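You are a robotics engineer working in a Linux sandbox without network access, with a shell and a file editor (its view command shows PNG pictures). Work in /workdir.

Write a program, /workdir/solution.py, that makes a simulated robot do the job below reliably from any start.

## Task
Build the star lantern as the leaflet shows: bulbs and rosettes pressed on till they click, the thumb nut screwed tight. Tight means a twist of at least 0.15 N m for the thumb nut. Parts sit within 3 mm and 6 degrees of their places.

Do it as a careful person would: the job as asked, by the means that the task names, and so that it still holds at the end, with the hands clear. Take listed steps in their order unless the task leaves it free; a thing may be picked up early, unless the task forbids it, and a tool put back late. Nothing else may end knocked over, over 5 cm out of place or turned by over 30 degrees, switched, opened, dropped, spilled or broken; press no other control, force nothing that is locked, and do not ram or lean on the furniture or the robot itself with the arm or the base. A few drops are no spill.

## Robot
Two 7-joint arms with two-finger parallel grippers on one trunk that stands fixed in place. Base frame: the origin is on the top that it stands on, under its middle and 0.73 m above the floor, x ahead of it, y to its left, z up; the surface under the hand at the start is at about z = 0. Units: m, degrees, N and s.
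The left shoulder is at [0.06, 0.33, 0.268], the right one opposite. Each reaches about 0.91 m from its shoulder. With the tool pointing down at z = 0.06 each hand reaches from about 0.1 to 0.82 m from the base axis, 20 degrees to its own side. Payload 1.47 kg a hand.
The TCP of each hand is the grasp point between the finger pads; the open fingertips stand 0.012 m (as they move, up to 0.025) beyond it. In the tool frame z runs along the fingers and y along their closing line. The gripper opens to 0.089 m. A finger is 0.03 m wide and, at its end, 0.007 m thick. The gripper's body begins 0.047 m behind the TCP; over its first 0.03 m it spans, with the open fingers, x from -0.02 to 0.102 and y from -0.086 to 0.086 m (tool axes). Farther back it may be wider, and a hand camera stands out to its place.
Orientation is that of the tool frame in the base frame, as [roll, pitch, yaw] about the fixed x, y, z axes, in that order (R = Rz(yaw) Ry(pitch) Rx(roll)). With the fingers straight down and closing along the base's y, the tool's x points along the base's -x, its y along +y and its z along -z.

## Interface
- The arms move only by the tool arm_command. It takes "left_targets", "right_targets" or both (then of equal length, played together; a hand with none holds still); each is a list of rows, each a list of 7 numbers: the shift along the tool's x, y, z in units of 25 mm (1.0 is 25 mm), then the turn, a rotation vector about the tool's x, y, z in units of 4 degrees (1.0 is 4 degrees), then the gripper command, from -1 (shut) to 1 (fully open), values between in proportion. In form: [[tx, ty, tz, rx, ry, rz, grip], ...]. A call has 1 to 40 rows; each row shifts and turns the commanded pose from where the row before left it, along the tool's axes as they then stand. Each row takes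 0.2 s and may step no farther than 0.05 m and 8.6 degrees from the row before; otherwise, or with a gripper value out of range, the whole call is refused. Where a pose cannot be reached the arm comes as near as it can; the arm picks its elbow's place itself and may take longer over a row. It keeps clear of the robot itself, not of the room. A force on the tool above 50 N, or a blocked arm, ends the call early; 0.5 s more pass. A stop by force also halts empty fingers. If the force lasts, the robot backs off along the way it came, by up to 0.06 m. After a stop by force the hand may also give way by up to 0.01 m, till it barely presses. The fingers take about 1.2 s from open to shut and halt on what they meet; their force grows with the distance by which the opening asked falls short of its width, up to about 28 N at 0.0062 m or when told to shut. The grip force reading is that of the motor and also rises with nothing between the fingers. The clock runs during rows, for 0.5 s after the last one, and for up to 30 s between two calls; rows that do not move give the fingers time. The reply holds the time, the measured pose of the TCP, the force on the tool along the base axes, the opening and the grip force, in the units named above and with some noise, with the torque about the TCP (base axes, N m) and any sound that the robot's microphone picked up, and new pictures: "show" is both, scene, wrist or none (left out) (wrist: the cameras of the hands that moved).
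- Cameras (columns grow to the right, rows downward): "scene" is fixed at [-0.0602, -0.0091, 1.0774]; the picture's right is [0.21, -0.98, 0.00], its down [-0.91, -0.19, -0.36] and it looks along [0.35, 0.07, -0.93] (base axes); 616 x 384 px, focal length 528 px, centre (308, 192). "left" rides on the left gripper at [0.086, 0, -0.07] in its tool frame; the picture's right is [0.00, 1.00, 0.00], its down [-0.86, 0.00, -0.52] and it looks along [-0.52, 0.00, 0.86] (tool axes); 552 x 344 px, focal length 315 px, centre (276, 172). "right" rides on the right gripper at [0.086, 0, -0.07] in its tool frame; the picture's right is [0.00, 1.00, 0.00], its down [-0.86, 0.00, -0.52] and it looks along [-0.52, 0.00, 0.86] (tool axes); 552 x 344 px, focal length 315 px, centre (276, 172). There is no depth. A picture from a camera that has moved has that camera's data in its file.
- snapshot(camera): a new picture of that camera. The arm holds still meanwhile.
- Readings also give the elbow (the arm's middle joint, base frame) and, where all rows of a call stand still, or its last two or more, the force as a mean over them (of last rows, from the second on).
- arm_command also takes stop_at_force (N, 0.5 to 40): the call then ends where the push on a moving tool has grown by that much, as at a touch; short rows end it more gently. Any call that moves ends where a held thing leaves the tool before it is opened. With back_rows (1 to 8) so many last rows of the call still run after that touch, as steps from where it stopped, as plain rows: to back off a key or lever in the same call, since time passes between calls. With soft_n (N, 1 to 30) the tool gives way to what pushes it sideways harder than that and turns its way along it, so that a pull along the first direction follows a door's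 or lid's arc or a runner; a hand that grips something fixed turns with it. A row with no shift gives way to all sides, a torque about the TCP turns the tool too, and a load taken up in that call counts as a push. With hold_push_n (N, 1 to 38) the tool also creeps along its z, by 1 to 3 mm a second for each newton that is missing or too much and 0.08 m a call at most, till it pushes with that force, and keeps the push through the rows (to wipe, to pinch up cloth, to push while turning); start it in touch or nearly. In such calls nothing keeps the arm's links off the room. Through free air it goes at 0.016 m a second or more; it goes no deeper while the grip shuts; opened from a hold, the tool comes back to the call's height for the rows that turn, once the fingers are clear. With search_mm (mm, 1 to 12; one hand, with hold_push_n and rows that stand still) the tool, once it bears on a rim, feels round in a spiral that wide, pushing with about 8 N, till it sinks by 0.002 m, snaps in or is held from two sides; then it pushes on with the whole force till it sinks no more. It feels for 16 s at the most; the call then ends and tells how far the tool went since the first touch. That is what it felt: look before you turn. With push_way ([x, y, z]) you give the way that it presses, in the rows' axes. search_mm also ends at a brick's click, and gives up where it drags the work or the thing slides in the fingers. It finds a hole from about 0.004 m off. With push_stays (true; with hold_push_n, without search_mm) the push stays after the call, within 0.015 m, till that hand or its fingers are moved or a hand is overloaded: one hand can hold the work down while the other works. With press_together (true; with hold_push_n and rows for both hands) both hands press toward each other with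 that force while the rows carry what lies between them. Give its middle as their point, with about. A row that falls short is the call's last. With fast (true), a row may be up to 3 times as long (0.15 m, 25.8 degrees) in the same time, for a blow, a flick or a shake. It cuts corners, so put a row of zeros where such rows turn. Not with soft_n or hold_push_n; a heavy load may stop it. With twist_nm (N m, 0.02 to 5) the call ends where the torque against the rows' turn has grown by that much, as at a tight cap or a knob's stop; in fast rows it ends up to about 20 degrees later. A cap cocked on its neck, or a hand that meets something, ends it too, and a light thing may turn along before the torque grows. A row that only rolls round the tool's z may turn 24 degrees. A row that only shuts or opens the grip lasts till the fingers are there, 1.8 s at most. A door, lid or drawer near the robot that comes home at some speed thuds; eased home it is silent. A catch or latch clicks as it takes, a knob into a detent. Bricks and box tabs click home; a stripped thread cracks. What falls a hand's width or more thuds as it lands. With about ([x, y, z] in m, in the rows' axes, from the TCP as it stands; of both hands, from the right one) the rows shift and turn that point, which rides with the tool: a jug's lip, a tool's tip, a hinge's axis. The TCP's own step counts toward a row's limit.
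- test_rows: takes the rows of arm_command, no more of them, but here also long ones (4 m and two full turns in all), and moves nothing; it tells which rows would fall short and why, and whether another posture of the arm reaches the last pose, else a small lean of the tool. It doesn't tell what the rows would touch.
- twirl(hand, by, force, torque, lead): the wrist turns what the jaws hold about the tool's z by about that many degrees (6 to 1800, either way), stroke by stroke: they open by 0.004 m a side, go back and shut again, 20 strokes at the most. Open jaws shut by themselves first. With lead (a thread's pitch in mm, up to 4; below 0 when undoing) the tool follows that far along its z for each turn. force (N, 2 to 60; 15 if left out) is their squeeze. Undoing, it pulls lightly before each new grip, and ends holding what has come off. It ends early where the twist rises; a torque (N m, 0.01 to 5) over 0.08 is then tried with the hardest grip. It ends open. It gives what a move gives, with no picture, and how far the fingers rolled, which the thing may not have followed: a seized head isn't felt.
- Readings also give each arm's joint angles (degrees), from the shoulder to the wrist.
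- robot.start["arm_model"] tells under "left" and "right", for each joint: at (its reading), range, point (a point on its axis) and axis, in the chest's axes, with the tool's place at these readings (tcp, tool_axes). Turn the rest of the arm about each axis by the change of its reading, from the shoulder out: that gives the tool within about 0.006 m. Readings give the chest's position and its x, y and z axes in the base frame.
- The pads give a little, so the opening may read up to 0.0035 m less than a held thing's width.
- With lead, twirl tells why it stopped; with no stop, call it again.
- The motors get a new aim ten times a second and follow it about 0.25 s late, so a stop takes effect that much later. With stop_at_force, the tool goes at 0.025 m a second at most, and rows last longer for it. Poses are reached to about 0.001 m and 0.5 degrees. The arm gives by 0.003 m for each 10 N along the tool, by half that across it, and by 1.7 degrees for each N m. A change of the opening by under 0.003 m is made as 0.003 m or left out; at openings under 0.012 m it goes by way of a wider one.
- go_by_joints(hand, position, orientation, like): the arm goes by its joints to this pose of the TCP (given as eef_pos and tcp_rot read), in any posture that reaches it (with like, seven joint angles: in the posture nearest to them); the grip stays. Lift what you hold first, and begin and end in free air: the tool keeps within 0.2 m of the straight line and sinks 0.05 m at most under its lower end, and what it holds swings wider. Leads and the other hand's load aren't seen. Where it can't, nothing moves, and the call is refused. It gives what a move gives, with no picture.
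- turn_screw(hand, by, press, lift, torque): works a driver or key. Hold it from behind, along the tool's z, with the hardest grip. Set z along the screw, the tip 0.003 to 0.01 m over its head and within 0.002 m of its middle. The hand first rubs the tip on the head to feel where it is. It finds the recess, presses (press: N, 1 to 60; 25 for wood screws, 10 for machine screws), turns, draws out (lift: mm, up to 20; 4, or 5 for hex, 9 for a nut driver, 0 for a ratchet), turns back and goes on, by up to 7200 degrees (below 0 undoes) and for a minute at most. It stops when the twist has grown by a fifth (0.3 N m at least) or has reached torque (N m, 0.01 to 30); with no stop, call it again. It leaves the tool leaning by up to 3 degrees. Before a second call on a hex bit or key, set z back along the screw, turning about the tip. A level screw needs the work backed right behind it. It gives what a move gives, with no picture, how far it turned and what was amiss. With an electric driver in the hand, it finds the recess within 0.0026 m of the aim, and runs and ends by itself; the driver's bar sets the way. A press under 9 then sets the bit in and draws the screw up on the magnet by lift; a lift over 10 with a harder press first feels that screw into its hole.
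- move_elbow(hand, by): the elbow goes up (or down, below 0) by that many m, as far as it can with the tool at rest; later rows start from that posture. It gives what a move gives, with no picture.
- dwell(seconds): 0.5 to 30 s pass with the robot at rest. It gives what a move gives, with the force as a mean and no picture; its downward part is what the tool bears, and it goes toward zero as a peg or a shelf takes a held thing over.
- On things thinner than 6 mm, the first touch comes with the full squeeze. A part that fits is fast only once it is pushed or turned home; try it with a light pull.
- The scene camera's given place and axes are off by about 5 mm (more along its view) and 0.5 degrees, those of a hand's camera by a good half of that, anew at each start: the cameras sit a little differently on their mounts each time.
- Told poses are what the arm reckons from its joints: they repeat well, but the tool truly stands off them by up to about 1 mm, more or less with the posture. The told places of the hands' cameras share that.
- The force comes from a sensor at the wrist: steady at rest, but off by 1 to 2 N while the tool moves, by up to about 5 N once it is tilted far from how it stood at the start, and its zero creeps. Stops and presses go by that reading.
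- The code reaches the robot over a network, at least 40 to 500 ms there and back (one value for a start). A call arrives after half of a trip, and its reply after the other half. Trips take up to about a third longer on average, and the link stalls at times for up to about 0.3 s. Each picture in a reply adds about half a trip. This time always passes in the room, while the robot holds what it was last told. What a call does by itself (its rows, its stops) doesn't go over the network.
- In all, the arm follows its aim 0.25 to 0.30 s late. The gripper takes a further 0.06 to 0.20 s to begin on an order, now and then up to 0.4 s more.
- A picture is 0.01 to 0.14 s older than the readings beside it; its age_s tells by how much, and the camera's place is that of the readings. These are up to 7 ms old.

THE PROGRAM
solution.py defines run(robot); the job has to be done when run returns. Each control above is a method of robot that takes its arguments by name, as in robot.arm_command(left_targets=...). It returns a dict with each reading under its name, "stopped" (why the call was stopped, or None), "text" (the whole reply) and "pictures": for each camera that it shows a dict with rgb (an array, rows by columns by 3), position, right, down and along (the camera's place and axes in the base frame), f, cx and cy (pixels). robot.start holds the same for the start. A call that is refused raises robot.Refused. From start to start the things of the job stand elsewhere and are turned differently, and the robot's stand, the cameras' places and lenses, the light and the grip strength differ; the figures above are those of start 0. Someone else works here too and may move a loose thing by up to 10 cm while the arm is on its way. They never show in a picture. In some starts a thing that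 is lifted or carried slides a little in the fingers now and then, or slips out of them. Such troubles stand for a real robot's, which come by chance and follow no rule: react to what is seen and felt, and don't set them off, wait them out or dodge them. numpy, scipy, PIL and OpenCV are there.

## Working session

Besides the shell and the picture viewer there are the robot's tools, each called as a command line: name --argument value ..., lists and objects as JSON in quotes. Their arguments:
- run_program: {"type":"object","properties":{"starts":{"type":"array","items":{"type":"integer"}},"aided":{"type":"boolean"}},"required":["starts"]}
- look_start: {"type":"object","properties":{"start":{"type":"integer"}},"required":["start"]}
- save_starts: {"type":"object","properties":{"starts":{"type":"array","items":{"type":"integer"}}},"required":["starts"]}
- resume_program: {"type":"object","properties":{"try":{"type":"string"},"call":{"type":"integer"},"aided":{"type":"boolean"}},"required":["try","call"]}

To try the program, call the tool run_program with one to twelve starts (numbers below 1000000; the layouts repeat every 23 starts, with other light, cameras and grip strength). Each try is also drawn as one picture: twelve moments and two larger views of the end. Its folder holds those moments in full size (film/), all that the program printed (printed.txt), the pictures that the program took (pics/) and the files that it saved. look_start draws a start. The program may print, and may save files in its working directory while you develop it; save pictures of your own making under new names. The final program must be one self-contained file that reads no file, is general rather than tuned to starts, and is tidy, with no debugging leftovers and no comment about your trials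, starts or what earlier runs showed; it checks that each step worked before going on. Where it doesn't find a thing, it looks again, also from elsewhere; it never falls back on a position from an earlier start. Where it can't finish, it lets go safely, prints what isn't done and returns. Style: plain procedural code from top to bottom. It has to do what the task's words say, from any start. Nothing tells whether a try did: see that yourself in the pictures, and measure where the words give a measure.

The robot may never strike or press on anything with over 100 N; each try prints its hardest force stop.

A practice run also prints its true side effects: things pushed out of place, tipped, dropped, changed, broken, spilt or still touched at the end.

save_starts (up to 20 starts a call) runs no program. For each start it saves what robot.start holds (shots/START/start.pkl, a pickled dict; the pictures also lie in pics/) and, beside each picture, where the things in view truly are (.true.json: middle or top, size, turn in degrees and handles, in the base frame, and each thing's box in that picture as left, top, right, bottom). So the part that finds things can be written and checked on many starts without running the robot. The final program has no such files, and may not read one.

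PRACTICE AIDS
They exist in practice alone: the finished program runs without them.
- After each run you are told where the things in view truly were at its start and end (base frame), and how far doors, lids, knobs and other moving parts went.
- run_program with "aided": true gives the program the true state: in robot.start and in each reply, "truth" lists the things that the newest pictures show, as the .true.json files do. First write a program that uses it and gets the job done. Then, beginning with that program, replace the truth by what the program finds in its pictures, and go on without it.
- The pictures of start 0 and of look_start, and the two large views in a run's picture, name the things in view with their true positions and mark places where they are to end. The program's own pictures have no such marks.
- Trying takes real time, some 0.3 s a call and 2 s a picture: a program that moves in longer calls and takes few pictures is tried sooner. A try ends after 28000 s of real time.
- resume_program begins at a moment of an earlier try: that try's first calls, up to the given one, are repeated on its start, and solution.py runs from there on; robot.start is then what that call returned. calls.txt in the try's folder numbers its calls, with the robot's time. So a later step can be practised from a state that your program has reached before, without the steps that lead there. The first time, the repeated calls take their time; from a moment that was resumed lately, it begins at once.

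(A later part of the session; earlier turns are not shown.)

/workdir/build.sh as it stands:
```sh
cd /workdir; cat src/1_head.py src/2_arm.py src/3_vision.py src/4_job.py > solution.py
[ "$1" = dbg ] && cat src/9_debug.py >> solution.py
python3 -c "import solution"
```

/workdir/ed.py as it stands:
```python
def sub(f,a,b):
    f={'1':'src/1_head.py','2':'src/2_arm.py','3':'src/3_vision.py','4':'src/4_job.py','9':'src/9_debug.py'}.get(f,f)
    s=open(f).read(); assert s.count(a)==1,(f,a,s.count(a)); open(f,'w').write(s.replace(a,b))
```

```bash
cd /workdir && python3 - <<'E'
from ed import sub
sub('1', "SCENE = {}   # the frame, the leaflet, the loose parts, other things, and the seats that are filled",
 "SCENE = {}   # the frame, the leaflet, the loose parts, other things (foreign if there from the first), and the seats that are filled")
E
bash build.sh && awk 'length>140' solution.py | wc -l && md5sum solution.py && mkdir -p old38 && cp -r src solution.py old38/ && sed -n 1,400p src/3_vision.py
```

```text
0
5eec7d7a02cd6523f46a9059f4405084  solution.py

# ---------------------------------------------------------------- pictures

def camera(view):
    """The camera's corrected place and axes (rows: right, down, along)."""
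    fix = ARM[view['hand']]['camera fix']
    return view['place'] + fix[:3] @ view['axes'], Rot.from_rotvec(fix[3:], degrees=True).as_matrix() @ view['axes']


def project(view, points):
    place, axes = camera(view)
    seen = (points - place) @ axes.T
    return view['f'] * seen[..., :2] / np.maximum(seen[..., 2:], 0.01) + view['centre']


def on_plane(view, pixels, height):
    place, axes = camera(view)
    flat = (pixels - view['centre']) / view['f']
    rays = flat @ axes[:2] + axes[2]
    return place + rays * (height - place[2]) / np.minimum(rays[..., 2:], -0.01)


def sample(image, pixels, smooth=cv2.INTER_LINEAR):
    """The image's values at these pixels, 0 outside it."""
    grid = np.clip(pixels, -1e4, 1e4).astype(np.float32).reshape(-1, pixels.shape[-2], 2)
    return cv2.remap(image, grid, None, smooth).reshape(pixels.shape[:-1] + image.shape[2:])


def hull(pixels):
    return cv2.convexHull(np.asarray(pixels, np.float32))[:, 0]


def paint(mask, pixels, value):
    cv2.fillConvexPoly(mask, np.round(hull(pixels)).astype(np.int32), value)


def make_view(hand, reply):
    """A hand camera's picture with its colour classes and the mask of what the fingers leave free."""
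    picture = reply['pictures'][hand]
    axes = Rot.from_matrix([picture['right'], picture['down'], picture['along']]).as_matrix()
    view = dict(hand=hand, place=np.array(picture['position']), axes=axes, f=picture['f'],
                centre=np.array([picture['cx'], picture['cy']]) - 0.5)
    rgb = cv2.GaussianBlur(picture['rgb'].astype(np.float32), (0, 0), 0.7) + 1
    coarse = rgb[::4, ::4].reshape(-1, 3)
    tints = coarse / coarse.mean(1, keepdims=True)
    spread = np.ptp(tints, axis=1)
    view['rgb'] = rgb = rgb / np.median(tints[spread <= max(0.25, spread.min())], 0)
    view['grey'] = rgb.mean(2)
    hue, saturation, value = cv2.split(cv2.cvtColor(rgb, cv2.COLOR_RGB2HSV))
    vivid = saturation * value / (value + 10)
    view['green'] = np.float32((hue > 85) & (hue < 175) & (vivid > 0.2))
    view['dull green'] = np.float32((hue > 62) & (hue < 175) & (vivid > 0.09) & (value < 190))
    view['glass'] = np.float32((hue > 42) & (hue < 100) & (vivid > 0.1) & (vivid < 0.4)) * (1 - view['dull green'])
    view['red'] = np.float32(((hue < 20) | (hue > 330)) & (vivid > 0.24))
    view['gold'] = np.float32((hue >= 20) & (hue < 68) & (vivid > 0.33))
    view['blue'] = np.float32((hue > 200) & (hue < 250) & (vivid > 0.45))
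    view['coloured'] = view['green'] + view['red'] + view['gold']
    view['red'] = np.maximum(view['red'], view['gold'] * cv2.dilate(view['red'], np.ones((7, 7))))  # with its gold trim

    p, R = tool_pose(hand)
    half = reply[hand + '_width'] / 2
    tip = tip_length(2 * half)
    free = np.ones(hue.shape, np.float32)
    for side in (1, -1):
        for x, thick, end in ((0.0155, 0.0075, tip), (0.0155, 0.014, tip - 0.016), (0.019, 0.04, tip - 0.046)):
            box = np.array([(a, side * b, c) for a in (-x, x) for b in (half, half + thick) for c in (-0.05, end)])
            paint(free, project(view, p + box @ R.T), 0)
    view['free'] = cv2.erode(free, np.ones((5, 5)), borderValue=0)
    view['held'] = [(ARM[hand]['load']['kind'], load_pose(hand))] if ARM[hand]['load'] else []
    return view


def find_edges(view, colour, pixels, normals, reach):
    """Where, along each normal, a thing of this colour ends. Returns the edges, which were found and which are in sight."""
    steps = np.arange(-reach - 2.5, reach + 2.6, 0.5)
    spots = pixels[:, None] + steps[:, None] * normals[:, None]
    rgb, free = sample(view['rgb'], spots, cv2.INTER_CUBIC), sample(view['free'], spots) > 0.99
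    change = np.linalg.norm(rgb[:, 5:-3] - rgb[:, 3:-5], axis=2)
    if colour == 'white':
        grey, plain = rgb.mean(2), sample(view['coloured'], spots) < 0.1
        gate = (grey[:, :-8] > 1.15 * grey[:, 8:]) & plain[:, :-8] & plain[:, 8:]
    else:
        member = sample(view[colour], spots)
        gate = member[:, :-8] - member[:, 8:] > 0.4
    before, here, after = change[:, :-2], change[:, 1:-1], change[:, 2:]
    strength = here * ((gate & free[:, :-8] & free[:, 8:])[:, 1:-1] & (here >= before) & (here >= after))
    best = np.arange(len(pixels)), strength.argmax(1)
    bend = np.minimum(before[best] - 2 * here[best] + after[best], -1e-6)
    offset = steps[best[1] + 5] + np.clip(0.25 * (before[best] - after[best]) / bend, -0.5, 0.5)
    middle = len(steps) // 2
    return pixels + offset[:, None] * normals, strength[best] > 4, free[:, middle - 5] & free[:, middle + 5]


def image_normals(view, points, along, outward):
    """Unit normals in the picture for edges that run `along`, on their `outward` side."""
    pixels = project(view, points)
    normals = (project(view, points + 1e-4 * along) - pixels)[:, ::-1] * [1, -1]
    normals /= np.linalg.norm(normals, axis=1, keepdims=True) + 1e-12
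    return normals * np.sign(np.sum((project(view, points + 1e-4 * outward) - pixels) * normals, 1, keepdims=True))


def covered(view, frame, more=()):
    """The mask of what the held part, the parts on the frame and any more (kind, pose) hide, with a margin."""
    mask = np.zeros_like(view['free'])
    for kind, pose in [*[(kind, seat_pose(kind, number, frame)) for kind, number in SCENE['filled']], *view['held'], *more]:
        for piece in pieces(kind):
            paint(mask, project(view, placed(pose, piece)), 1)
    return cv2.dilate(mask, np.ones((7, 7)))


def outline(view, kind, pose):
    """The edges that the thing makes in this view, as (colour inside, points in its own axes, normals in the picture)."""
    R = turned(*pose[3:])
    if kind == 'frame':
        points, outward = frame_outline()
        world = placed(pose, points)
        normals = image_normals(view, world, np.cross(UP, outward) @ R.T, outward @ R.T)
        wall = np.sum((project(view, world - PLATE_TOP * UP) - project(view, world)) * normals, 1)
        sharp = ((wall < 0.3) | (wall > 3.5)) & (sample(covered(view, pose), project(view, world)) == 0)
        return [('white', points[sharp], normals[sharp])]
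    body = shape(kind)
    pixels = project(view, placed(pose, body))
    order = cv2.convexHull(pixels.astype(np.float32), returnPoints=False)[:, 0]
    following = np.roll(order, -1)
    sides = pixels[following] - pixels[order]
    lengths = np.linalg.norm(sides, axis=1)
    where = np.interp((np.arange(90) + 0.5) / 90, np.r_[0, lengths.cumsum()] / lengths.sum(), np.arange(len(order) + 1))
    i, share = where.astype(int), where[:, None] % 1
    points = body[order[i]] * (1 - share) + body[following[i]] * share
    normals = (sides / lengths[:, None])[i, ::-1] * [1, -1]
    if kind == 'bulb':
        radial = toward(np.arange(0, 360, 8))
        seam = KINDS[kind]['width'] / 2 * radial + SOCKET_LENGTH * UP
        sight = (camera(view)[0] - pose[:3]) @ R
        front = radial @ sight > 0.15 * np.linalg.norm(sight)
        across = image_normals(view, placed(pose, seam), np.cross(UP, radial) @ R.T, R[:, 2])
        socket, glass = points[:, 2] < SOCKET_LENGTH - 0.0005, points[:, 2] > SOCKET_LENGTH + 0.001
        groups = [('green', points[socket], normals[socket]), ('green', seam[front], across[front]),
                  ('white', points[glass], normals[glass])]
        return [group for group in groups if len(group[1])]
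    return [(KINDS[kind]['colour'], points, normals)]


def fit(views, kind, guess, doubt, reach=10, camera_doubt=None):
    """Fits a thing's outline to the pictures' edges; `doubt` tells how unsure each number of the guessed pose is.

    With `camera_doubt` the camera's correction is fitted too. Returns the pose and the share of the outline that fits.
    """
    arm = ARM[views[0]['hand']]
    x = np.zeros(6 if camera_doubt is None else 12)
    lift = np.array([0, 0, arm['table height'], 0, 0, 0])
    guess = guess + lift

    def misses(x, matches):
        if camera_doubt is not None:
            arm['camera fix'] = x[6:] * camera_doubt
        pose = guess + x[:6] * doubt
        return np.concatenate([np.sum((project(view, placed(pose, points)) - edges) * normals, 1)
                               for view, points, edges, normals in matches])

    def costs(x, matches, scale):
        miss = misses(x, matches)
        return np.r_[np.sign(miss) * np.sqrt(np.log1p((miss / scale) ** 2)) * scale, 0.7 * x]

    for span in (reach, reach, 5, 3, 2):
        matches, in_sight, pose = [], 0, guess + x[:6] * doubt
        for view in views:
            for colour, points, normals in outline(view, kind, pose):
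                edges, found, visible = find_edges(view, colour, project(view, placed(pose, points)), normals, span)
                matches.append((view, points[found], edges[found], normals[found]))
                in_sight += np.sum(visible | found)
        x = least_squares(costs, x, args=(matches, span / 4), max_nfev=15).x
    return guess + x[:6] * doubt - lift, np.sum(np.abs(misses(x, matches)) < 1.2) / max(in_sight, 20)


def contrast(view, points, outward, step):
    """How much brighter the picture is just inside these edge points than just outside; 0 where they are hidden."""
    inside, outside = project(view, points - step * outward), project(view, points + step * outward)
    ratio = np.log((sample(view['grey'], inside) + 1) / (sample(view['grey'], outside) + 1))
    return np.clip(ratio, -0.35, 0.35) * (sample(view['free'], inside) * sample(view['free'], outside) > 0.99)


def find_frame(views):
    """The frame's pose from the view that shows it best, or None."""
    cell = 0.002
    radius = cell * np.hypot(*np.mgrid[-64:65, -64:65])
    ring, around = np.abs(radius - 0.110) < 0.004, np.abs(radius - 0.122) < 0.004
    template = np.float32(ring / ring.sum() - around / around.sum())
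    x, y = np.mgrid[0:0.8:cell, -0.55:0.55:cell]
    plane = np.stack([x, y, 0 * x + PLATE_TOP], -1)
    points, outward = frame_outline()
    eye = toward(np.arange(-90, 91, 15))
    angles = np.arange(0, 360, 1.5)
    turns = np.array([turned(a).T for a in angles])
    best, best_score = None, 0
    for view in views:
        pixels = project(view, plane)
        seen = sample(view['free'], pixels) > 0.99
        white = np.log(sample(view['rgb'].min(2), pixels) + 1)
        raised = np.clip(cv2.morphologyEx(np.where(seen, white, 6), cv2.MORPH_TOPHAT, np.ones((13, 13))), 0, 0.3) * seen
        response = cv2.filter2D(np.float32(raised), -1, template)
        centre = plane[np.unravel_index(response.argmax(), response.shape)] - PLATE_TOP * UP
        if response.max() < 0.08:
            continue
        spokes = np.abs(contrast(view, centre + points @ turns, outward @ turns, 0.003)).mean(1)
        hanger = centre + (0.012 * eye + [0.121, 0, PLATE_TOP]) @ turns
        hanger = np.max([contrast(v, hanger, eye @ turns, 0.004).mean(1) for v in views], 0)
        guess = np.array([*centre, angles[np.argmax(spokes + 0.2 * hanger)], 0, 0])
        pose, share = fit([view], 'frame', guess, np.array([0.01, 0.01, 0.003, 3, 0, 0]), reach=5)
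        if share > 0.35 and share * response.max() > best_score:
            best, best_score = pose, share * response.max()
    return best


def find_leaflet(views):
    """The pose of the middle of the leaflet's lower edge, its x axis pointing behind it, or None."""
    half, t = LEAFLET_WIDTH / 2, np.linspace(0.03, 0.97, 16)[:, None]
    rise, across = np.array([LEAFLET_LEAN, 0, LEAFLET_HEIGHT]), np.array([0., 1, 0])
    points = np.vstack([(2 * t - 1) * half * across, half * across + t * rise / 2, -half * across + t * rise / 2])
    outward = np.repeat([-rise / np.linalg.norm(rise), across, -across], len(t), 0)
    best, score = np.r_[SCENE['frame'][:2] + [0.2, 0], 0], 0
    for spans, counts, step in (((0.15, 0.25, 24), (26, 35, 17), 0.01), ((0.012, 0.016, 3), (9, 9, 9), 0.004)):
        grid = np.meshgrid(*[np.linspace(-s, s, n) for s, n in zip(spans, counts)])
        guesses = best + np.stack(grid, -1).reshape(-1, 3)
        turns = Rot.from_euler('z', -guesses[:, 2:], degrees=True).as_matrix()
        edges, normals = points @ turns + (guesses * [1, 1, 0])[:, None], outward @ turns
        scores = sum(contrast(view, edges, normals, step).mean(1) for view in views)
        best, score = guesses[scores.argmax()], scores.max()
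    return np.array([best[0], best[1], 0, best[2], 0, 0]) if score > 0.25 else None


def open_table(view):
    """The mask of where loose parts can be seen."""
    mask = view['free'].copy()
    section = ((-0.005, 0), (LEAFLET_DEPTH, 0), (LEAFLET_LEAN, LEAFLET_HEIGHT + 0.005))
    wedge = [(x, side * (LEAFLET_WIDTH / 2 + 0.003), z) for x, z in section for side in (1, -1)]
    paint(mask, project(view, placed(SCENE['leaflet'], wedge)), 0)
    return mask * (1 - covered(view, SCENE['frame']))


def middle_of(polygon):
    m = cv2.moments(polygon)
    return np.array([m['m10'], m['m01']]) / max(m['m00'], 1e-9)


def blobs(view, colour, table):
    """The convex outlines of this colour's patches that lie wholly in sight."""
    mask = cv2.morphologyEx(view[colour], cv2.MORPH_CLOSE, np.ones((3, 3)) if view['place'][2] > 0.3 else np.ones((7, 7)))
    contours, _ = cv2.findContours(np.uint8(mask * table), cv2.RETR_EXTERNAL, cv2.CHAIN_APPROX_NONE)
    inner = cv2.erode(table, np.ones((3, 3)), borderValue=0)
    whole = [c[:, 0] for c in contours if len(c) >= 8 and inner[c[:, 0, 1], c[:, 0, 0]].mean() > 0.85]
    return [hull(np.vstack([c + d for d in ((0.3, 0), (-0.3, 0), (0, 0.3), (0, -0.3))])) for c in whole]


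def match_blob(view, kind, blob):
    """The resting pose in which a part of this kind looks most like the blob, and how alike they are (0 to 1)."""
    body, centre, area = shape(kind), middle_of(blob), cv2.contourArea(blob)
    best, best_score = None, 0
    for yaw in range(0, 360, 6 if kind == 'star point' else 360):
        pose = np.array([0., 0, 0, yaw, 0, 0])
        middle = placed(pose, body).mean(0)
        spot = on_plane(view, centre, middle[2])
        pose[:3] += spot - middle
        pose[:3] += spot - on_plane(view, middle_of(hull(project(view, placed(pose, body)))), middle[2])
        drawn = hull(project(view, placed(pose, body)))
        if not 0.3 < area / max(cv2.contourArea(drawn), 1) < 2.5:
            break
        shared = min(cv2.intersectConvexConvex(drawn, blob)[0], area, cv2.contourArea(drawn))
        score = shared / (area + cv2.contourArea(drawn) - shared)
        if score > best_score:
            best, best_score = pose, score
    return best, best_score


def match_bulb(view, pixel, table):
    """The pose in which a drawn bulb, standing or lying, looks most like the picture near this pixel, and how alike they are."""
    spot, halves = on_plane(view, pixel, 0.008), list(zip(pieces('bulb'), ((-0.7, 0.7), (0.5, 0))))
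    cell = 0.0008 * view['f'] / ((spot - view['place']) @ view['axes'][2])
    grid = pixel + cell * np.stack(np.mgrid[-32:33, -32:33][::-1], -1)
    red, green, _ = np.moveaxis(np.log(sample(view['rgb'], grid) + 3), 2, 0)
    seen = sample(table, grid) > 0.99
    if seen.mean() < 0.7:
        return None, 0
    patch = np.dstack([np.clip(1.5 * (red - np.median(red[seen])), -0.7, 0.5) * seen, np.clip(1.5 * (green - red), -0.7, 0.7) * seen])
    radius = KINDS['bulb']['width'] / 2
    best, best_score = None, 0
    for rest in [(0, 0, 0, 0)] + [(radius, yaw, 90, 0) for yaw in range(0, 360, 12)]:
        pose = np.array([0, 0, *rest], float)
        pose[:2] = (spot - placed(pose, BULB_LENGTH / 2 * UP))[:2]
        glass_nearer = (view['place'] - spot) @ turned(*pose[3:])[:, 2] > 0
        drawn = np.zeros((45, 45, 2), np.float32)
        for half, shade in halves if glass_nearer else halves[::-1]:
            paint(drawn, (project(view, placed(pose, half)) - pixel) / cell + 22, shade)
        likeness = cv2.matchTemplate(patch, cv2.GaussianBlur(drawn, (0, 0), 1 + 0.6 / cell), cv2.TM_CCOEFF_NORMED)
        _, score, _, corner = cv2.minMaxLoc(likeness)
        if score > best_score:
            pose[:3] += on_plane(view, pixel + cell * (np.array(corner) - 10), 0.008) - spot
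            best, best_score = pose, score
    return best, best_score


def find_bulbs(view, table):
    """The bulbs in a view, looked for at green patches and at pale spots of their size."""
    size = view['f'] * KINDS['bulb']['width'] / view['place'][2]
    pale = cv2.morphologyEx(np.log(view['grey']), cv2.MORPH_TOPHAT, np.ones((int(2 * size), int(2 * size)))) > 0.25
    bulbs = []
    for mask, least, convincing in ((view['green'], 0.08, 0.7), (pale, 0.15, 0.82)):
        _, _, stats, middles = cv2.connectedComponentsWithStats(np.uint8(mask * table))
        for (_, _, width, height, area), pixel in zip(stats[1:], middles[1:]):
            if area > least * size ** 2 and max(width, height) < 2.2 * size and in_range(view, pixel):
                pose, score = match_bulb(view, pixel, table)
                if score > 0.5:
                    bulbs.append(dict(kind='bulb', pose=pose, score=score, sure=score > convincing))
    bulbs.sort(key=lambda bulb: -bulb['score'] - bulb['sure'])
    return [bulb for i, bulb in enumerate(bulbs) if all(apart(bulb['pose'], better['pose']) > 0.012 for better in bulbs[:i])]


def in_range(view, pixel):
    """Whether the table at this pixel is seen steeply enough to judge."""
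    return apart(on_plane(view, pixel, 0.01), view['place']) < view['place'][2] + 0.11


def find_parts(view):
    """The kit's parts in a view, as dicts, and other coloured things, as (x, y, radius)."""
    table, parts, others = open_table(view), [], []
    for colour in ('red', 'green', 'gold', 'blue'):
        for blob in blobs(view, colour, table):
            centre = on_plane(view, middle_of(blob), 0.01)
            radius = np.linalg.norm(on_plane(view, blob, 0.01) - centre, axis=1).max()
            if radius < (0.014 if colour == 'green' else 0.009):
                continue
            paint(table, blob, 0)
            kinds = [kind for kind in KINDS if kind != 'bulb' and KINDS[kind]['colour'] == colour]
            kind, pose, score = max([(kind, *match_blob(view, kind, blob)) for kind in kinds], key=lambda m: m[2], default=(0, 0, 0))
            if in_range(view, middle_of(blob)) and score > 0.72:
                parts.append(dict(kind=kind, pose=pose, score=score, sure=True))
            elif in_range(view, middle_of(blob)) and 0.016 < radius < 0.045:
                others.append((*centre[:2], radius))
    return parts + find_bulbs(view, table), others


def draw(canvas, body, top, top_in_front):
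    """Draws a part from its pieces' pixels: 1 where its coloured body shows and 2 where its top does."""
    for pixels, label in ((body, 1), (top, 2)) if top_in_front else ((top, 2), (body, 1)):
        paint(canvas, pixels, label)
    return canvas


def shows(view, kind, pose, least=0.2):
    """Whether the picture has the part's colour in at least this share of where a part in this pose would be seen."""
    drawn = draw(np.zeros_like(view['free']), *[project(view, placed(pose, piece)) for piece in pieces(kind)], kind == 'bulb')
    expected = (drawn == 1) * view['free']
    return np.sum(expected * view[KINDS[kind]['colour']]) >= least * expected.sum()


def on_star_points(view):
    """The mask of green and gold things that lie on top of the mounted star points."""
    red, rest = np.zeros((2, *view['free'].shape), np.float32)
    for kind, number in SCENE['filled']:
        if kind != 'bulb':
            body, top = [project(view, placed(seat_pose(kind, number), piece)) for piece in pieces(kind)]
            paint(red if kind == 'star point' else rest, body, 1)
            paint(rest, top, 1)
    trim = int(view['f'] * 0.006 / np.linalg.norm(view['place'] - SCENE['frame'][:3])) + 2  # pixels: wider than their gold trim
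    strange = cv2.morphologyEx(np.maximum(view['green'], view['gold']), cv2.MORPH_OPEN, np.ones((trim, trim))) * view['free']
    return strange * cv2.dilate(red, np.ones((7, 7))) * (1 - cv2.dilate(rest, np.ones((5, 5))))


def unexplained(view):
    """The mask of where neither a known part nor a thing of the neighbouring work is seen."""
    mask = open_table(view) * (1 - covered(view, SCENE['frame'], [(part['kind'], part['pose']) for part in SCENE['loose']]))
    for x, y, radius in SCENE['foreign']:
        rim = (radius + 0.002) * toward(np.arange(0, 360, 15))
        paint(mask, project(view, np.vstack([rim + [x, y, z] for z in (0, 0.01)])), 0)
    return np.maximum(mask, on_star_points(view))


def colours(view, kind):
    """The masks of the colours that this kind's body and top have."""
    body, top = view[KINDS[kind]['colour']], view['glass'] if kind == 'bulb' else cv2.medianBlur(view['gold'], 5)
    return body * (1 - top) if kind == 'star point' else body, top


def stray_patches(view, kind):
    """The middles of the patches that have this kind's colours and about its size, and belong to no known part."""
    body, top = colours(view, kind)
    mask = cv2.morphologyEx(cv2.medianBlur(np.maximum(body, top), 3), cv2.MORPH_CLOSE, np.ones((5, 5))) * unexplained(view)
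    count, labels, stats, middles = cv2.connectedComponentsWithStats(np.uint8(mask))
    depths = (on_plane(view, middles, 0.015) - view['place']) @ view['axes'][2]
    sizes = stats[:, 4] * (depths / view['f']) ** 2 / cv2.contourArea(hull(shape(kind)[:, :2]))
    return [middles[i] for i in range(1, count) if 0.25 < sizes[i] < 3 and body[labels == i].mean() > 0.05 and in_range(view, middles[i])]


def locate_stray(views, kind, spot):
    """The point near this spot at which the lines of sight to a stray part meet, or None."""
    lines = []
    for view in views:
        near = [point for point in on_plane(view, np.reshape(stray_patches(view, kind), (-1, 2)), 0.015) if apart(point, spot) < 0.05]
        if near:
            point = min(near, key=lambda point: apart(point, spot))
```

run_program --starts '[88,106,107,108,109,110,111,112,113,114,115,116]'

```text
start 88: the program ran to its end; ended at 1092 s after 745 calls; force stops 0; side effects: none; picture: runs/038_start88/film.png
truly, at the start (base frame, m): lantern frame middle [0.349, -0.024, 0.029], turned -96.0 degrees; star point middle [0.227, -0.231, 0.019], turned -17.0 degrees; star point middle [0.441, -0.362, 0.019], turned 75.0 degrees; star point middle [0.292, -0.418, 0.019], turned 72.0 degrees; star point middle [0.365, -0.193, 0.019], turned 162.0 degrees; star point middle [0.152, -0.115, 0.019], turned -101.0 degrees; centre disc middle [-0.005, -0.236, 0.006], turned 143.0 degrees; plug-in bulb middle [0.333, 0.2, 0.007], turned -111.0 degrees; rosette middle [0.413, 0.347, 0.009], turned -94.0 degrees; plug-in bulb middle [0.396, 0.271, 0.007], turned -60.0 degrees; rosette middle [0.125, -0.011, 0.009], turned 43.0 degrees; plug-in bulb middle [0.287, 0.167, 0.007], turned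 -110.0 degrees; rosette middle [0.296, 0.345, 0.009], turned 61.0 degrees; plug-in bulb middle [0.347, 0.318, 0.007], turned 112.0 degrees; rosette middle [0.431, 0.131, 0.009], turned 66.0 degrees; plug-in bulb middle [0.166, 0.146, 0.007], turned -146.0 degrees
truly, at the end (base frame, m): lantern frame middle [0.349, -0.019, 0.029], turned -77.0 degrees; star point middle [0.371, -0.073, 0.025], turned -59.0 degrees; star point middle [0.346, 0.038, 0.025], turned 85.0 degrees; star point middle [0.399, -0.008, 0.025], turned 13.0 degrees; star point middle [0.285, 0.002, 0.025], turned 158.0 degrees; star point middle [0.301, -0.067, 0.025], turned -131.0 degrees; centre disc middle [0.34, -0.022, 0.039], turned -76.0 degrees; rosette middle [0.255, -0.042, 0.015], turned -36.0 degrees; rosette middle [0.333, -0.109, 0.015], turned 114.0 degrees; rosette middle [0.398, 0.045, 0.015], turned 95.0 degrees; rosette middle [0.295, 0.054, 0.015], turned 128.0 degrees; rosette middle [0.422, -0.055, 0.015], turned -160.0 degrees; thumb nut middle [0.34, -0.021, 0.057], turned 24.0 degrees; lower pole middle [0.37, 0.517, 0.042], turned -96.0 degrees; slotted hub middle [0.281, 0.43, 0.011], turned -96.0 degrees; upper pole middle [0.459, 0.508, 0.063], turned -96.0 degrees
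The thumb nut is tight: 0.25 N m after 6.10 turns.
The lantern is built; 10 clicks were heard.

start 106: the program ran to its end; ended at 1303 s after 779 calls; force stops 0; side effects: none; picture: runs/038_start106/film.png
truly, at the start (base frame, m): lantern frame middle [0.358, -0.074, 0.029], turned -96.0 degrees; star point middle [0.028, -0.209, 0.019], turned 127.0 degrees; star point middle [0.314, -0.452, 0.019], turned -125.0 degrees; star point middle [0.224, -0.468, 0.019], turned 84.0 degrees; star point middle [0.457, -0.536, 0.019], turned -113.0 degrees; centre disc middle [0.11, -0.466, 0.006], turned -178.0 degrees; plug-in bulb middle [0.503, 0.195, 0.007], turned -132.0 degrees; rosette middle [0.269, 0.096, 0.009], turned 129.0 degrees; plug-in bulb middle [0.202, -0.048, 0.007], turned -133.0 degrees; rosette middle [0.179, 0.209, 0.009], turned -50.0 degrees; plug-in bulb middle [0.477, 0.159, 0.007], turned 73.0 degrees; rosette middle [0.361, 0.145, 0.009], turned 39.0 degrees; plug-in bulb middle [0.163, 0.053, 0.007], turned 6.0 degrees; rosette middle [0.412, 0.262, 0.009], turned -144.0 degrees; plug-in bulb middle [0.184, -0.156, 0.007], turned -55.0 degrees; rosette middle [0.293, 0.163, 0.009], turned -63.0 degrees
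truly, at the end (base frame, m): lantern frame middle [0.355, -0.067, 0.029], turned -80.0 degrees; star point middle [0.355, -0.009, 0.025], turned 82.0 degrees; star point middle [0.375, -0.122, 0.025], turned -62.0 degrees; star point middle [0.406, -0.058, 0.025], turned 10.0 degrees; star point middle [0.304, -0.112, 0.025], turned -133.0 degrees; star point middle [0.292, -0.042, 0.025], turned 154.0 degrees; centre disc middle [0.347, -0.069, 0.039], turned 19.0 degrees; rosette middle [0.305, 0.009, 0.015], turned 127.0 degrees; rosette middle [0.26, -0.084, 0.015], turned -10.0 degrees; rosette middle [0.335, -0.156, 0.015], turned -59.0 degrees; rosette middle [0.407, -0.005, 0.015], turned 99.0 degrees; rosette middle [0.426, -0.107, 0.015], turned -58.0 degrees; thumb nut middle [0.346, -0.069, 0.057], turned -172.0 degrees; lower pole middle [0.377, 0.461, 0.042], turned -96.0 degrees; collar middle [0.288, 0.47, 0.007], turned -96.0 degrees; slotted hub middle [0.288, 0.374, 0.011], turned -96.0 degrees
The thumb nut is tight: 0.25 N m after 6.10 turns.
The lantern is built; 10 clicks were heard.

start 107: the program ran to its end; ended at 1361 s after 778 calls; force stops 0; side effects: none; picture: runs/038_start107/film.png
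truly, at the start (base frame, m): lantern frame middle [0.388, 0.003, 0.029], turned -97.0 degrees; star point middle [0.337, -0.406, 0.019], turned -88.0 degrees; star point middle [0.522, -0.33, 0.019], turned 31.0 degrees; star point middle [0.238, -0.3, 0.019], turned -159.0 degrees; star point middle [0.355, -0.185, 0.019], turned 18.0 degrees; star point middle [0.227, -0.168, 0.019], turned -78.0 degrees; centre disc middle [0.107, -0.222, 0.006], turned -171.0 degrees; rosette middle [0.354, 0.166, 0.009], turned 171.0 degrees; plug-in bulb middle [0.483, 0.32, 0.007], turned -92.0 degrees; rosette middle [0.431, 0.232, 0.009], turned -10.0 degrees; rosette middle [0.143, 0.245, 0.009], turned -160.0 degrees; plug-in bulb middle [0.515, 0.27, 0.007], turned -100.0 degrees; rosette middle [0.532, 0.348, 0.009], turned -1.0 degrees; rosette middle [0.5, 0.199, 0.009], turned 99.0 degrees; thumb nut middle [0.45, -0.194, 0.012], turned -165.0 degrees; lantern leaflet middle [0.631, 0.001, 0.133], turned -96.0 degrees
truly, at the end (base frame, m): lantern frame middle [0.384, 0.007, 0.029], turned -79.0 degrees; star point middle [0.32, 0.032, 0.025], turned 155.0 degrees; star point middle [0.382, 0.066, 0.025], turned 83.0 degrees; star point middle [0.334, -0.038, 0.025], turned -133.0 degrees; star point middle [0.434, 0.017, 0.025], turned 11.0 degrees; star point middle [0.404, -0.047, 0.025], turned -61.0 degrees; centre disc middle [0.374, 0.006, 0.039], turned -167.0 degrees; rosette middle [0.332, 0.083, 0.015], turned 154.0 degrees; rosette middle [0.455, -0.032, 0.015], turned 40.0 degrees; rosette middle [0.364, -0.082, 0.015], turned -18.0 degrees; rosette middle [0.288, -0.011, 0.015], turned 10.0 degrees; rosette middle [0.435, 0.07, 0.015], turned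 101.0 degrees; thumb nut middle [0.375, 0.006, 0.057], turned 135.0 degrees; collar middle [0.313, 0.549, 0.007], turned -96.0 degrees; lower pole middle [0.402, 0.539, 0.042], turned -96.0 degrees; slotted hub middle [0.312, 0.453, 0.011], turned -96.0 degrees
The thumb nut is tight: 0.26 N m after 6.07 turns.
The lantern is built; 10 clicks were heard.

start 108: the program ran to its end; ended at 1225 s after 783 calls; force stops 0; side effects: none; picture: runs/038_start108/film.png
truly, at the start (base frame, m): lantern frame middle [0.386, 0.025, 0.029], turned -85.0 degrees; star point middle [0.199, -0.161, 0.019], turned -157.0 degrees; star point middle [0.412, -0.294, 0.019], turned -73.0 degrees; star point middle [0.675, -0.266, 0.019], turned 9.0 degrees; star point middle [0.371, -0.172, 0.019], turned -155.0 degrees; centre disc middle [0.45, -0.403, 0.006], turned -110.0 degrees; plug-in bulb middle [0.413, 0.194, 0.007], turned 138.0 degrees; rosette middle [0.305, 0.359, 0.009], turned -141.0 degrees; rosette middle [0.15, 0.275, 0.009], turned 35.0 degrees; plug-in bulb middle [0.151, -0.044, 0.007], turned 100.0 degrees; rosette middle [0.21, 0.172, 0.009], turned 97.0 degrees; plug-in bulb middle [0.48, 0.207, 0.007], turned 28.0 degrees; rosette middle [0.405, 0.311, 0.009], turned 76.0 degrees; plug-in bulb middle [0.324, 0.173, 0.007], turned 148.0 degrees; rosette middle [0.516, 0.382, 0.009], turned 111.0 degrees; thumb nut middle [0.214, 0.013, 0.012], turned 39.0 degrees
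truly, at the end (base frame, m): lantern frame middle [0.384, 0.027, 0.029], turned -69.0 degrees; star point middle [0.343, -0.026, 0.025], turned -123.0 degrees; star point middle [0.413, -0.023, 0.025], turned -51.0 degrees; star point middle [0.432, 0.046, 0.025], turned 20.0 degrees; star point middle [0.317, 0.04, 0.025], turned 165.0 degrees; star point middle [0.373, 0.084, 0.025], turned 93.0 degrees; centre disc middle [0.375, 0.024, 0.039], turned -27.0 degrees; rosette middle [0.32, 0.093, 0.015], turned -161.0 degrees; rosette middle [0.423, 0.098, 0.015], turned -59.0 degrees; rosette middle [0.46, 0.001, 0.015], turned 83.0 degrees; rosette middle [0.293, -0.007, 0.015], turned 83.0 degrees; rosette middle [0.38, -0.064, 0.015], turned -6.0 degrees; thumb nut middle [0.375, 0.024, 0.057], turned -17.0 degrees; lower pole middle [0.317, 0.563, 0.042], turned -87.0 degrees; collar middle [0.228, 0.558, 0.007], turned -87.0 degrees; slotted hub middle [0.243, 0.464, 0.011], turned -87.0 degrees
The thumb nut is tight: 0.30 N m after 6.04 turns.
The lantern is built; 10 clicks were heard.

start 109: the program ran to its end; ended at 1193 s after 796 calls; force stops 0; side effects: none; picture: runs/038_start109/film.png
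truly, at the start (base frame, m): lantern frame middle [0.362, 0.028, 0.029], turned -89.0 degrees; star point middle [0.169, 0.041, 0.019], turned -72.0 degrees; star point middle [0.405, -0.168, 0.019], turned -132.0 degrees; star point middle [0.29, -0.267, 0.019], turned 23.0 degrees; star point middle [0.183, -0.226, 0.019], turned -75.0 degrees; star point middle [0.283, -0.393, 0.019], turned 19.0 degrees; centre disc middle [0.53, -0.34, 0.006], turned -98.0 degrees; plug-in bulb middle [0.392, 0.226, 0.007], turned 24.0 degrees; rosette middle [0.349, 0.378, 0.009], turned -166.0 degrees; plug-in bulb middle [0.124, 0.262, 0.007], turned 73.0 degrees; rosette middle [0.053, 0.201, 0.009], turned 133.0 degrees; plug-in bulb middle [0.187, 0.124, 0.007], turned -11.0 degrees; rosette middle [0.395, 0.292, 0.009], turned 8.0 degrees; plug-in bulb middle [0.552, 0.347, 0.007], turned 41.0 degrees; rosette middle [0.418, 0.378, 0.009], turned -161.0 degrees; plug-in bulb middle [0.178, 0.231, 0.007], turned -29.0 degrees
truly, at the end (base frame, m): lantern frame middle [0.359, 0.03, 0.029], turned -71.0 degrees; star point middle [0.386, -0.021, 0.025], turned -53.0 degrees; star point middle [0.315, -0.023, 0.025], turned -125.0 degrees; star point middle [0.35, 0.087, 0.025], turned 91.0 degrees; star point middle [0.408, 0.046, 0.025], turned 19.0 degrees; star point middle [0.293, 0.044, 0.025], turned 163.0 degrees; centre disc middle [0.351, 0.027, 0.039], turned -7.0 degrees; rosette middle [0.267, -0.001, 0.015], turned -177.0 degrees; rosette middle [0.401, 0.099, 0.015], turned -157.0 degrees; rosette middle [0.298, 0.097, 0.015], turned -75.0 degrees; rosette middle [0.434, 0.001, 0.015], turned 152.0 degrees; rosette middle [0.352, -0.061, 0.015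], turned -33.0 degrees; thumb nut middle [0.35, 0.027, 0.057], turned -73.0 degrees; lower pole middle [0.304, 0.603, 0.042], turned -88.0 degrees; slotted hub middle [0.227, 0.506, 0.011], turned -88.0 degrees; upper pole middle [0.394, 0.606, 0.063], turned -88.0 degrees
The thumb nut is tight: 0.27 N m after 6.03 turns.
The lantern is built; 10 clicks were heard.

start 110: the program ran to its end; ended at 490 s after 299 calls; force stops 0; side effects: none; picture: runs/038_start110/film.png
truly, at the start (base frame, m): lantern frame middle [0.369, -0.054, 0.029], turned -94.0 degrees; star point middle [0.491, -0.403, 0.019], turned -158.0 degrees; star point middle [0.249, -0.288, 0.019], turned 91.0 degrees; star point middle [0.149, -0.219, 0.019], turned 52.0 degrees; star point middle [0.369, -0.269, 0.019], turned -23.0 degrees; star point middle [0.351, -0.442, 0.019], turned -176.0 degrees; centre disc middle [0.194, -0.385, 0.006], turned 20.0 degrees; rosette middle [0.274, 0.314, 0.009], turned -171.0 degrees; plug-in bulb middle [0.316, 0.118, 0.007], turned -40.0 degrees; rosette middle [0.253, 0.172, 0.009], turned -56.0 degrees; plug-in bulb middle [0.364, 0.13, 0.007], turned -61.0 degrees; rosette middle [0.441, 0.107, 0.009], turned 20.0 degrees; plug-in bulb middle [0.357, 0.34, 0.007], turned -11.0 degrees; rosette middle [0.148, -0.032, 0.009], turned 173.0 degrees; plug-in bulb middle [0.277, 0.245, 0.007], turned 125.0 degrees; rosette middle [0.397, 0.209, 0.009], turned -93.0 degrees
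truly, at the end (base frame, m): lantern frame middle [0.369, -0.051, 0.029], turned -76.0 degrees; star point middle [0.491, -0.403, 0.019], turned -158.0 degrees; star point middle [0.369, -0.269, 0.019], turned -23.0 degrees; star point middle [0.351, -0.442, 0.019], turned -176.0 degrees; plug-in bulb middle [0.059, 0.175, 0.007], turned -90.0 degrees; rosette middle [0.274, 0.314, 0.009], turned -171.0 degrees; plug-in bulb middle [0.316, -0.036, 0.02], turned 50.0 degrees; rosette middle [0.253, 0.172, 0.009], turned -56.0 degrees; plug-in bulb middle [0.33, -0.091, 0.02], turned 72.0 degrees; rosette middle [0.441, 0.107, 0.009], turned 20.0 degrees; plug-in bulb middle [0.357, 0.34, 0.007], turned -11.0 degrees; rosette middle [0.148, -0.032, 0.009], turned 173.0 degrees; plug-in bulb middle [0.304, 0.188, 0.007], turned 38.0 degrees; rosette middle [0.397, 0.209, 0.009], turned -93.0 degrees; thumb nut middle [0.455, -0.269, 0.012], turned 82.0 degrees; slotted hub middle [0.29, 0.399, 0.011], turned -94.0 degrees
Not finished: there is no room to set down a bulb. Not mounted: bulb (3), star point (5), rosette (5), centre disc (1), thumb nut (1).

start 111: the program ran to its end; ended at 1315 s after 807 calls; force stops 0; side effects: none; picture: runs/038_start111/film.png
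truly, at the start (base frame, m): lantern frame middle [0.349, -0.024, 0.029], turned -96.0 degrees; star point middle [0.227, -0.231, 0.019], turned -17.0 degrees; star point middle [0.441, -0.362, 0.019], turned 75.0 degrees; star point middle [0.292, -0.418, 0.019], turned 72.0 degrees; star point middle [0.365, -0.193, 0.019], turned 162.0 degrees; star point middle [0.152, -0.115, 0.019], turned -101.0 degrees; centre disc middle [-0.005, -0.236, 0.006], turned 143.0 degrees; rosette middle [0.413, 0.347, 0.009], turned -94.0 degrees; plug-in bulb middle [0.396, 0.271, 0.007], turned -60.0 degrees; rosette middle [0.125, -0.011, 0.009], turned 43.0 degrees; rosette middle [0.295, 0.345, 0.009], turned 61.0 degrees; plug-in bulb middle [0.347, 0.318, 0.007], turned 112.0 degrees; rosette middle [0.431, 0.131, 0.009], turned 66.0 degrees; rosette middle [0.096, 0.218, 0.009], turned -167.0 degrees; thumb nut middle [0.379, -0.266, 0.012], turned 55.0 degrees; lantern leaflet middle [0.591, -0.047, 0.133], turned -94.0 degrees
truly, at the end (base frame, m): lantern frame middle [0.35, -0.018, 0.029], turned -74.0 degrees; star point middle [0.304, -0.068, 0.025], turned -129.0 degrees; star point middle [0.344, 0.04, 0.025], turned 87.0 degrees; star point middle [0.374, -0.072, 0.025], turned -57.0 degrees; star point middle [0.285, 0.0, 0.025], turned 159.0 degrees; star point middle [0.399, -0.005, 0.025], turned 15.0 degrees; centre disc middle [0.341, -0.022, 0.039], turned -33.0 degrees; rosette middle [0.424, -0.052, 0.015], turned -115.0 degrees; rosette middle [0.293, 0.053, 0.015], turned 30.0 degrees; rosette middle [0.396, 0.048, 0.015], turned 155.0 degrees; rosette middle [0.338, -0.109, 0.015], turned 18.0 degrees; rosette middle [0.257, -0.044, 0.015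], turned -89.0 degrees; thumb nut middle [0.341, -0.021, 0.057], turned 71.0 degrees; lower pole middle [0.37, 0.517, 0.042], turned -96.0 degrees; upper pole middle [0.459, 0.508, 0.063], turned -96.0 degrees
The thumb nut is tight: 0.28 N m after 6.06 turns.
The lantern is built; 10 clicks were heard.

start 112: the program ran to its end; ended at 1173 s after 767 calls; force stops 0; side effects: none; picture: runs/038_start112/film.png
truly, at the start (base frame, m): lantern frame middle [0.361, 0.013, 0.029], turned -83.0 degrees; star point middle [0.165, -0.103, 0.019], turned 19.0 degrees; star point middle [0.391, -0.363, 0.019], turned -164.0 degrees; star point middle [0.24, -0.404, 0.019], turned -69.0 degrees; star point middle [0.32, -0.262, 0.019], turned -149.0 degrees; star point middle [0.043, -0.119, 0.019], turned -102.0 degrees; centre disc middle [0.626, -0.219, 0.006], turned -176.0 degrees; plug-in bulb middle [0.372, 0.335, 0.007], turned 163.0 degrees; rosette middle [0.119, 0.05, 0.009], turned -58.0 degrees; plug-in bulb middle [0.49, 0.36, 0.007], turned 52.0 degrees; rosette middle [0.283, 0.166, 0.009], turned -106.0 degrees; plug-in bulb middle [0.157, -0.026, 0.007], turned -38.0 degrees; rosette middle [0.343, 0.281, 0.009], turned 98.0 degrees; plug-in bulb middle [0.223, 0.358, 0.007], turned -169.0 degrees; rosette middle [0.149, 0.198, 0.009], turned -56.0 degrees; plug-in bulb middle [0.323, 0.351, 0.007], turned -125.0 degrees
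truly, at the end (base frame, m): lantern frame middle [0.356, 0.013, 0.029], turned -65.0 degrees; star point middle [0.402, 0.035, 0.025], turned 25.0 degrees; star point middle [0.288, 0.021, 0.025], turned 169.0 degrees; star point middle [0.389, -0.035, 0.025], turned -46.0 degrees; star point middle [0.318, -0.043, 0.025], turned -119.0 degrees; star point middle [0.341, 0.069, 0.025], turned 97.0 degrees; centre disc middle [0.347, 0.008, 0.039], turned -157.0 degrees; rosette middle [0.288, 0.073, 0.015], turned 105.0 degrees; rosette middle [0.434, -0.008, 0.015], turned -145.0 degrees; rosette middle [0.39, 0.086, 0.015], turned 100.0 degrees; rosette middle [0.358, -0.078, 0.015], turned -107.0 degrees; rosette middle [0.268, -0.028, 0.015], turned -131.0 degrees; thumb nut middle [0.348, 0.009, 0.057], turned 31.0 degrees; lower pole middle [0.266, 0.546, 0.042], turned -83.0 degrees; upper pole middle [0.355, 0.556, 0.063], turned -83.0 degrees; collar middle [0.177, 0.536, 0.007], turned -83.0 degrees
The thumb nut is tight: 0.24 N m after 6.10 turns.
The lantern is built; 10 clicks were heard.

start 113: the program ran to its end; ended at 1132 s after 759 calls; force stops 0; side effects: none; picture: runs/038_start113/film.png
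truly, at the start (base frame, m): lantern frame middle [0.376, -0.009, 0.029], turned -96.0 degrees; star point middle [0.128, 0.157, 0.019], turned -162.0 degrees; star point middle [0.138, 0.029, 0.019], turned -147.0 degrees; star point middle [0.345, -0.206, 0.019], turned -34.0 degrees; star point middle [0.342, -0.345, 0.019], turned -25.0 degrees; star point middle [0.112, -0.189, 0.019], turned -140.0 degrees; centre disc middle [0.474, -0.314, 0.006], turned -27.0 degrees; plug-in bulb middle [0.225, 0.206, 0.007], turned -93.0 degrees; rosette middle [0.3, 0.353, 0.009], turned -145.0 degrees; plug-in bulb middle [0.18, 0.313, 0.007], turned 82.0 degrees; rosette middle [0.307, 0.255, 0.009], turned -115.0 degrees; plug-in bulb middle [0.244, -0.226, 0.007], turned 65.0 degrees; rosette middle [0.425, 0.225, 0.009], turned 64.0 degrees; plug-in bulb middle [0.389, 0.161, 0.007], turned 119.0 degrees; rosette middle [0.295, 0.184, 0.009], turned -33.0 degrees; plug-in bulb middle [0.253, 0.256, 0.007], turned -9.0 degrees
truly, at the end (base frame, m): lantern frame middle [0.374, -0.007, 0.029], turned -76.0 degrees; star point middle [0.397, -0.06, 0.025], turned -59.0 degrees; star point middle [0.326, -0.055, 0.025], turned -130.0 degrees; star point middle [0.424, 0.005, 0.025], turned 14.0 degrees; star point middle [0.371, 0.051, 0.025], turned 85.0 degrees; star point middle [0.31, 0.014, 0.025], turned 158.0 degrees; centre disc middle [0.366, -0.009, 0.039], turned -15.0 degrees; rosette middle [0.359, -0.097, 0.015], turned 151.0 degrees; rosette middle [0.447, -0.042, 0.015], turned -108.0 degrees; rosette middle [0.423, 0.058, 0.015], turned 9.0 degrees; rosette middle [0.32, 0.066, 0.015], turned -17.0 degrees; rosette middle [0.28, -0.029,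 0.015], turned 135.0 degrees; thumb nut middle [0.366, -0.009, 0.057], turned -47.0 degrees; collar middle [0.307, 0.541, 0.007], turned -96.0 degrees; lower pole middle [0.396, 0.532, 0.042], turned -96.0 degrees; slotted hub middle [0.307, 0.445, 0.011], turned -96.0 degrees
The thumb nut is tight: 0.24 N m after 6.05 turns.
The lantern is built; 10 clicks were heard.

start 114: the program ran to its end; ended at 1174 s after 799 calls; force stops 0; side effects: none; picture: runs/038_start114/film.png
truly, at the start (base frame, m): lantern frame middle [0.369, 0.066, 0.029], turned -86.0 degrees; star point middle [0.244, -0.266, 0.019], turned -86.0 degrees; star point middle [0.229, -0.124, 0.019], turned -3.0 degrees; star point middle [0.247, -0.378, 0.019], turned -40.0 degrees; star point middle [0.595, -0.216, 0.019], turned -162.0 degrees; star point middle [0.456, -0.114, 0.019], turned -26.0 degrees; centre disc middle [0.346, -0.245, 0.006], turned -177.0 degrees; rosette middle [0.414, 0.388, 0.009], turned -81.0 degrees; rosette middle [0.282, 0.247, 0.009], turned 58.0 degrees; rosette middle [0.397, 0.311, 0.009], turned 17.0 degrees; rosette middle [0.377, 0.245, 0.009], turned -100.0 degrees; thumb nut middle [0.467, -0.291, 0.012], turned -98.0 degrees; lantern leaflet middle [0.614, 0.074, 0.133], turned -87.0 degrees; hub cover middle [0.333, 0.499, 0.004], turned -87.0 degrees; slotted hub middle [0.233, 0.494, 0.011], turned -87.0 degrees; upper pole middle [0.397, 0.598, 0.063], turned -87.0 degrees
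truly, at the end (base frame, m): lantern frame middle [0.363, 0.063, 0.029], turned -68.0 degrees; star point middle [0.322, 0.009, 0.025], turned -122.0 degrees; star point middle [0.411, 0.082, 0.025], turned 22.0 degrees; star point middle [0.296, 0.075, 0.025], turned 165.0 degrees; star point middle [0.351, 0.12, 0.025], turned 94.0 degrees; star point middle [0.393, 0.013, 0.025], turned -50.0 degrees; centre disc middle [0.355, 0.06, 0.039], turned 171.0 degrees; rosette middle [0.298, 0.127, 0.015], turned 59.0 degrees; rosette middle [0.273, 0.027, 0.015], turned -149.0 degrees; rosette middle [0.44, 0.038, 0.015], turned 44.0 degrees; rosette middle [0.401, 0.134, 0.015], turned 30.0 degrees; rosette middle [0.36, -0.028, 0.015], turned -111.0 degrees; thumb nut middle [0.355, 0.06, 0.057], turned -36.0 degrees; lower pole middle [0.307, 0.593, 0.042], turned -87.0 degrees; upper pole middle [0.397, 0.598, 0.063], turned -87.0 degrees; hub cover middle [0.333, 0.499, 0.004], turned -87.0 degrees
The thumb nut is tight: 0.24 N m after 6.04 turns.
The lantern is built; 10 clicks were heard.

start 115: the program ran to its end; ended at 1295 s after 807 calls; force stops 0; side effects: none; picture: runs/038_start115/film.png
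truly, at the start (base frame, m): lantern frame middle [0.35, 0.098, 0.029], turned -84.0 degrees; star point middle [0.383, -0.225, 0.019], turned 2.0 degrees; star point middle [0.132, -0.033, 0.019], turned -92.0 degrees; star point middle [0.273, -0.361, 0.019], turned -167.0 degrees; star point middle [0.412, -0.071, 0.019], turned 8.0 degrees; star point middle [0.166, -0.156, 0.019], turned -110.0 degrees; centre disc middle [0.398, -0.372, 0.006], turned 48.0 degrees; plug-in bulb middle [0.213, 0.441, 0.007], turned -107.0 degrees; rosette middle [0.234, 0.292, 0.009], turned -133.0 degrees; plug-in bulb middle [0.216, 0.229, 0.007], turned 48.0 degrees; rosette middle [0.514, 0.468, 0.009], turned -152.0 degrees; plug-in bulb middle [0.126, 0.199, 0.007], turned 57.0 degrees; rosette middle [0.38, 0.469, 0.009], turned -144.0 degrees; plug-in bulb middle [0.429, 0.358, 0.007], turned 37.0 degrees; rosette middle [0.088, 0.13, 0.009], turned -43.0 degrees; plug-in bulb middle [0.39, 0.319, 0.007], turned -23.0 degrees
truly, at the end (base frame, m): lantern frame middle [0.344, 0.096, 0.029], turned -65.0 degrees; star point middle [0.377, 0.049, 0.025], turned -47.0 degrees; star point middle [0.328, 0.152, 0.025], turned 97.0 degrees; star point middle [0.277, 0.104, 0.025], turned 169.0 degrees; star point middle [0.39, 0.118, 0.025], turned 25.0 degrees; star point middle [0.307, 0.04, 0.025], turned -119.0 degrees; centre disc middle [0.336, 0.093, 0.039], turned 143.0 degrees; rosette middle [0.422, 0.076, 0.015], turned -158.0 degrees; rosette middle [0.378, 0.17, 0.015], turned -152.0 degrees; rosette middle [0.256, 0.055, 0.015], turned -164.0 degrees; rosette middle [0.346, 0.005, 0.015], turned 10.0 degrees; rosette middle [0.275, 0.157, 0.015],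 turned -135.0 degrees; thumb nut middle [0.336, 0.093, 0.057], turned -14.0 degrees; upper pole middle [0.333, 0.629, 0.063], turned -83.0 degrees; hub cover middle [0.275, 0.527, 0.004], turned -83.0 degrees
The thumb nut is tight: 0.26 N m after 6.06 turns.
The lantern is built; 10 clicks were heard.

start 116: the program ran to its end; ended at 2357 s after 1539 calls; force stops 0; side effects: none; picture: runs/038_start116/film.png
truly, at the start (base frame, m): lantern frame middle [0.272, 0.054, 0.029], turned 176.0 degrees; star point middle [0.285, -0.182, 0.019], turned -167.0 degrees; star point middle [0.267, -0.282, 0.019], turned 18.0 degrees; star point middle [0.384, -0.414, 0.019], turned 16.0 degrees; star point middle [0.394, -0.173, 0.019], turned 82.0 degrees; star point middle [0.559, -0.329, 0.019], turned -152.0 degrees; centre disc middle [0.227, -0.408, 0.006], turned -76.0 degrees; rosette middle [0.306, 0.299, 0.009], turned 98.0 degrees; rosette middle [0.09, 0.23, 0.009], turned 75.0 degrees; plug-in bulb middle [0.419, 0.3, 0.007], turned 76.0 degrees; rosette middle [0.448, 0.173, 0.009], turned 41.0 degrees; plug-in bulb middle [0.478, 0.413, 0.007], turned 174.0 degrees; rosette middle [0.59, 0.286, 0.009], turned 123.0 degrees; rosette middle [0.485, 0.347, 0.009], turned 44.0 degrees; thumb nut middle [0.495, -0.25, 0.012], turned 106.0 degrees; lantern leaflet middle [0.594, 0.004, 0.133], turned -90.0 degrees
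truly, at the end (base frame, m): lantern frame middle [0.251, 0.146, 0.029], turned 145.0 degrees; star point middle [0.222, 0.104, 0.025], turned -125.0 degrees; star point middle [0.312, 0.173, 0.025], turned 19.0 degrees; star point middle [0.199, 0.171, 0.025], turned 163.0 degrees; star point middle [0.255, 0.214, 0.025], turned 91.0 degrees; star point middle [0.293, 0.105, 0.025], turned -52.0 degrees; centre disc middle [0.227, -0.408, 0.006], turned -76.0 degrees; rosette middle [0.34, 0.128, 0.015], turned 156.0 degrees; rosette middle [0.285, -0.175, 0.009], turned -160.0 degrees; rosette middle [0.257, 0.065, 0.015], turned -32.0 degrees; rosette middle [0.173, 0.125, 0.015], turned 113.0 degrees; rosette middle [0.306, 0.226, 0.015], turned -126.0 degrees; thumb nut middle [0.495, -0.25, 0.012], turned 106.0 degrees; lower pole middle [0.347, 0.546, 0.042], turned -90.0 degrees; upper pole middle [0.437, 0.545, 0.063], turned -90.0 degrees; hub cover middle [0.367, 0.451, 0.004], turned -90.0 degrees
A rosette has slipped out of the left hand.
Not finished: a rosette will not go on. Not mounted: rosette (1), centre disc (1), thumb nut (1).
```

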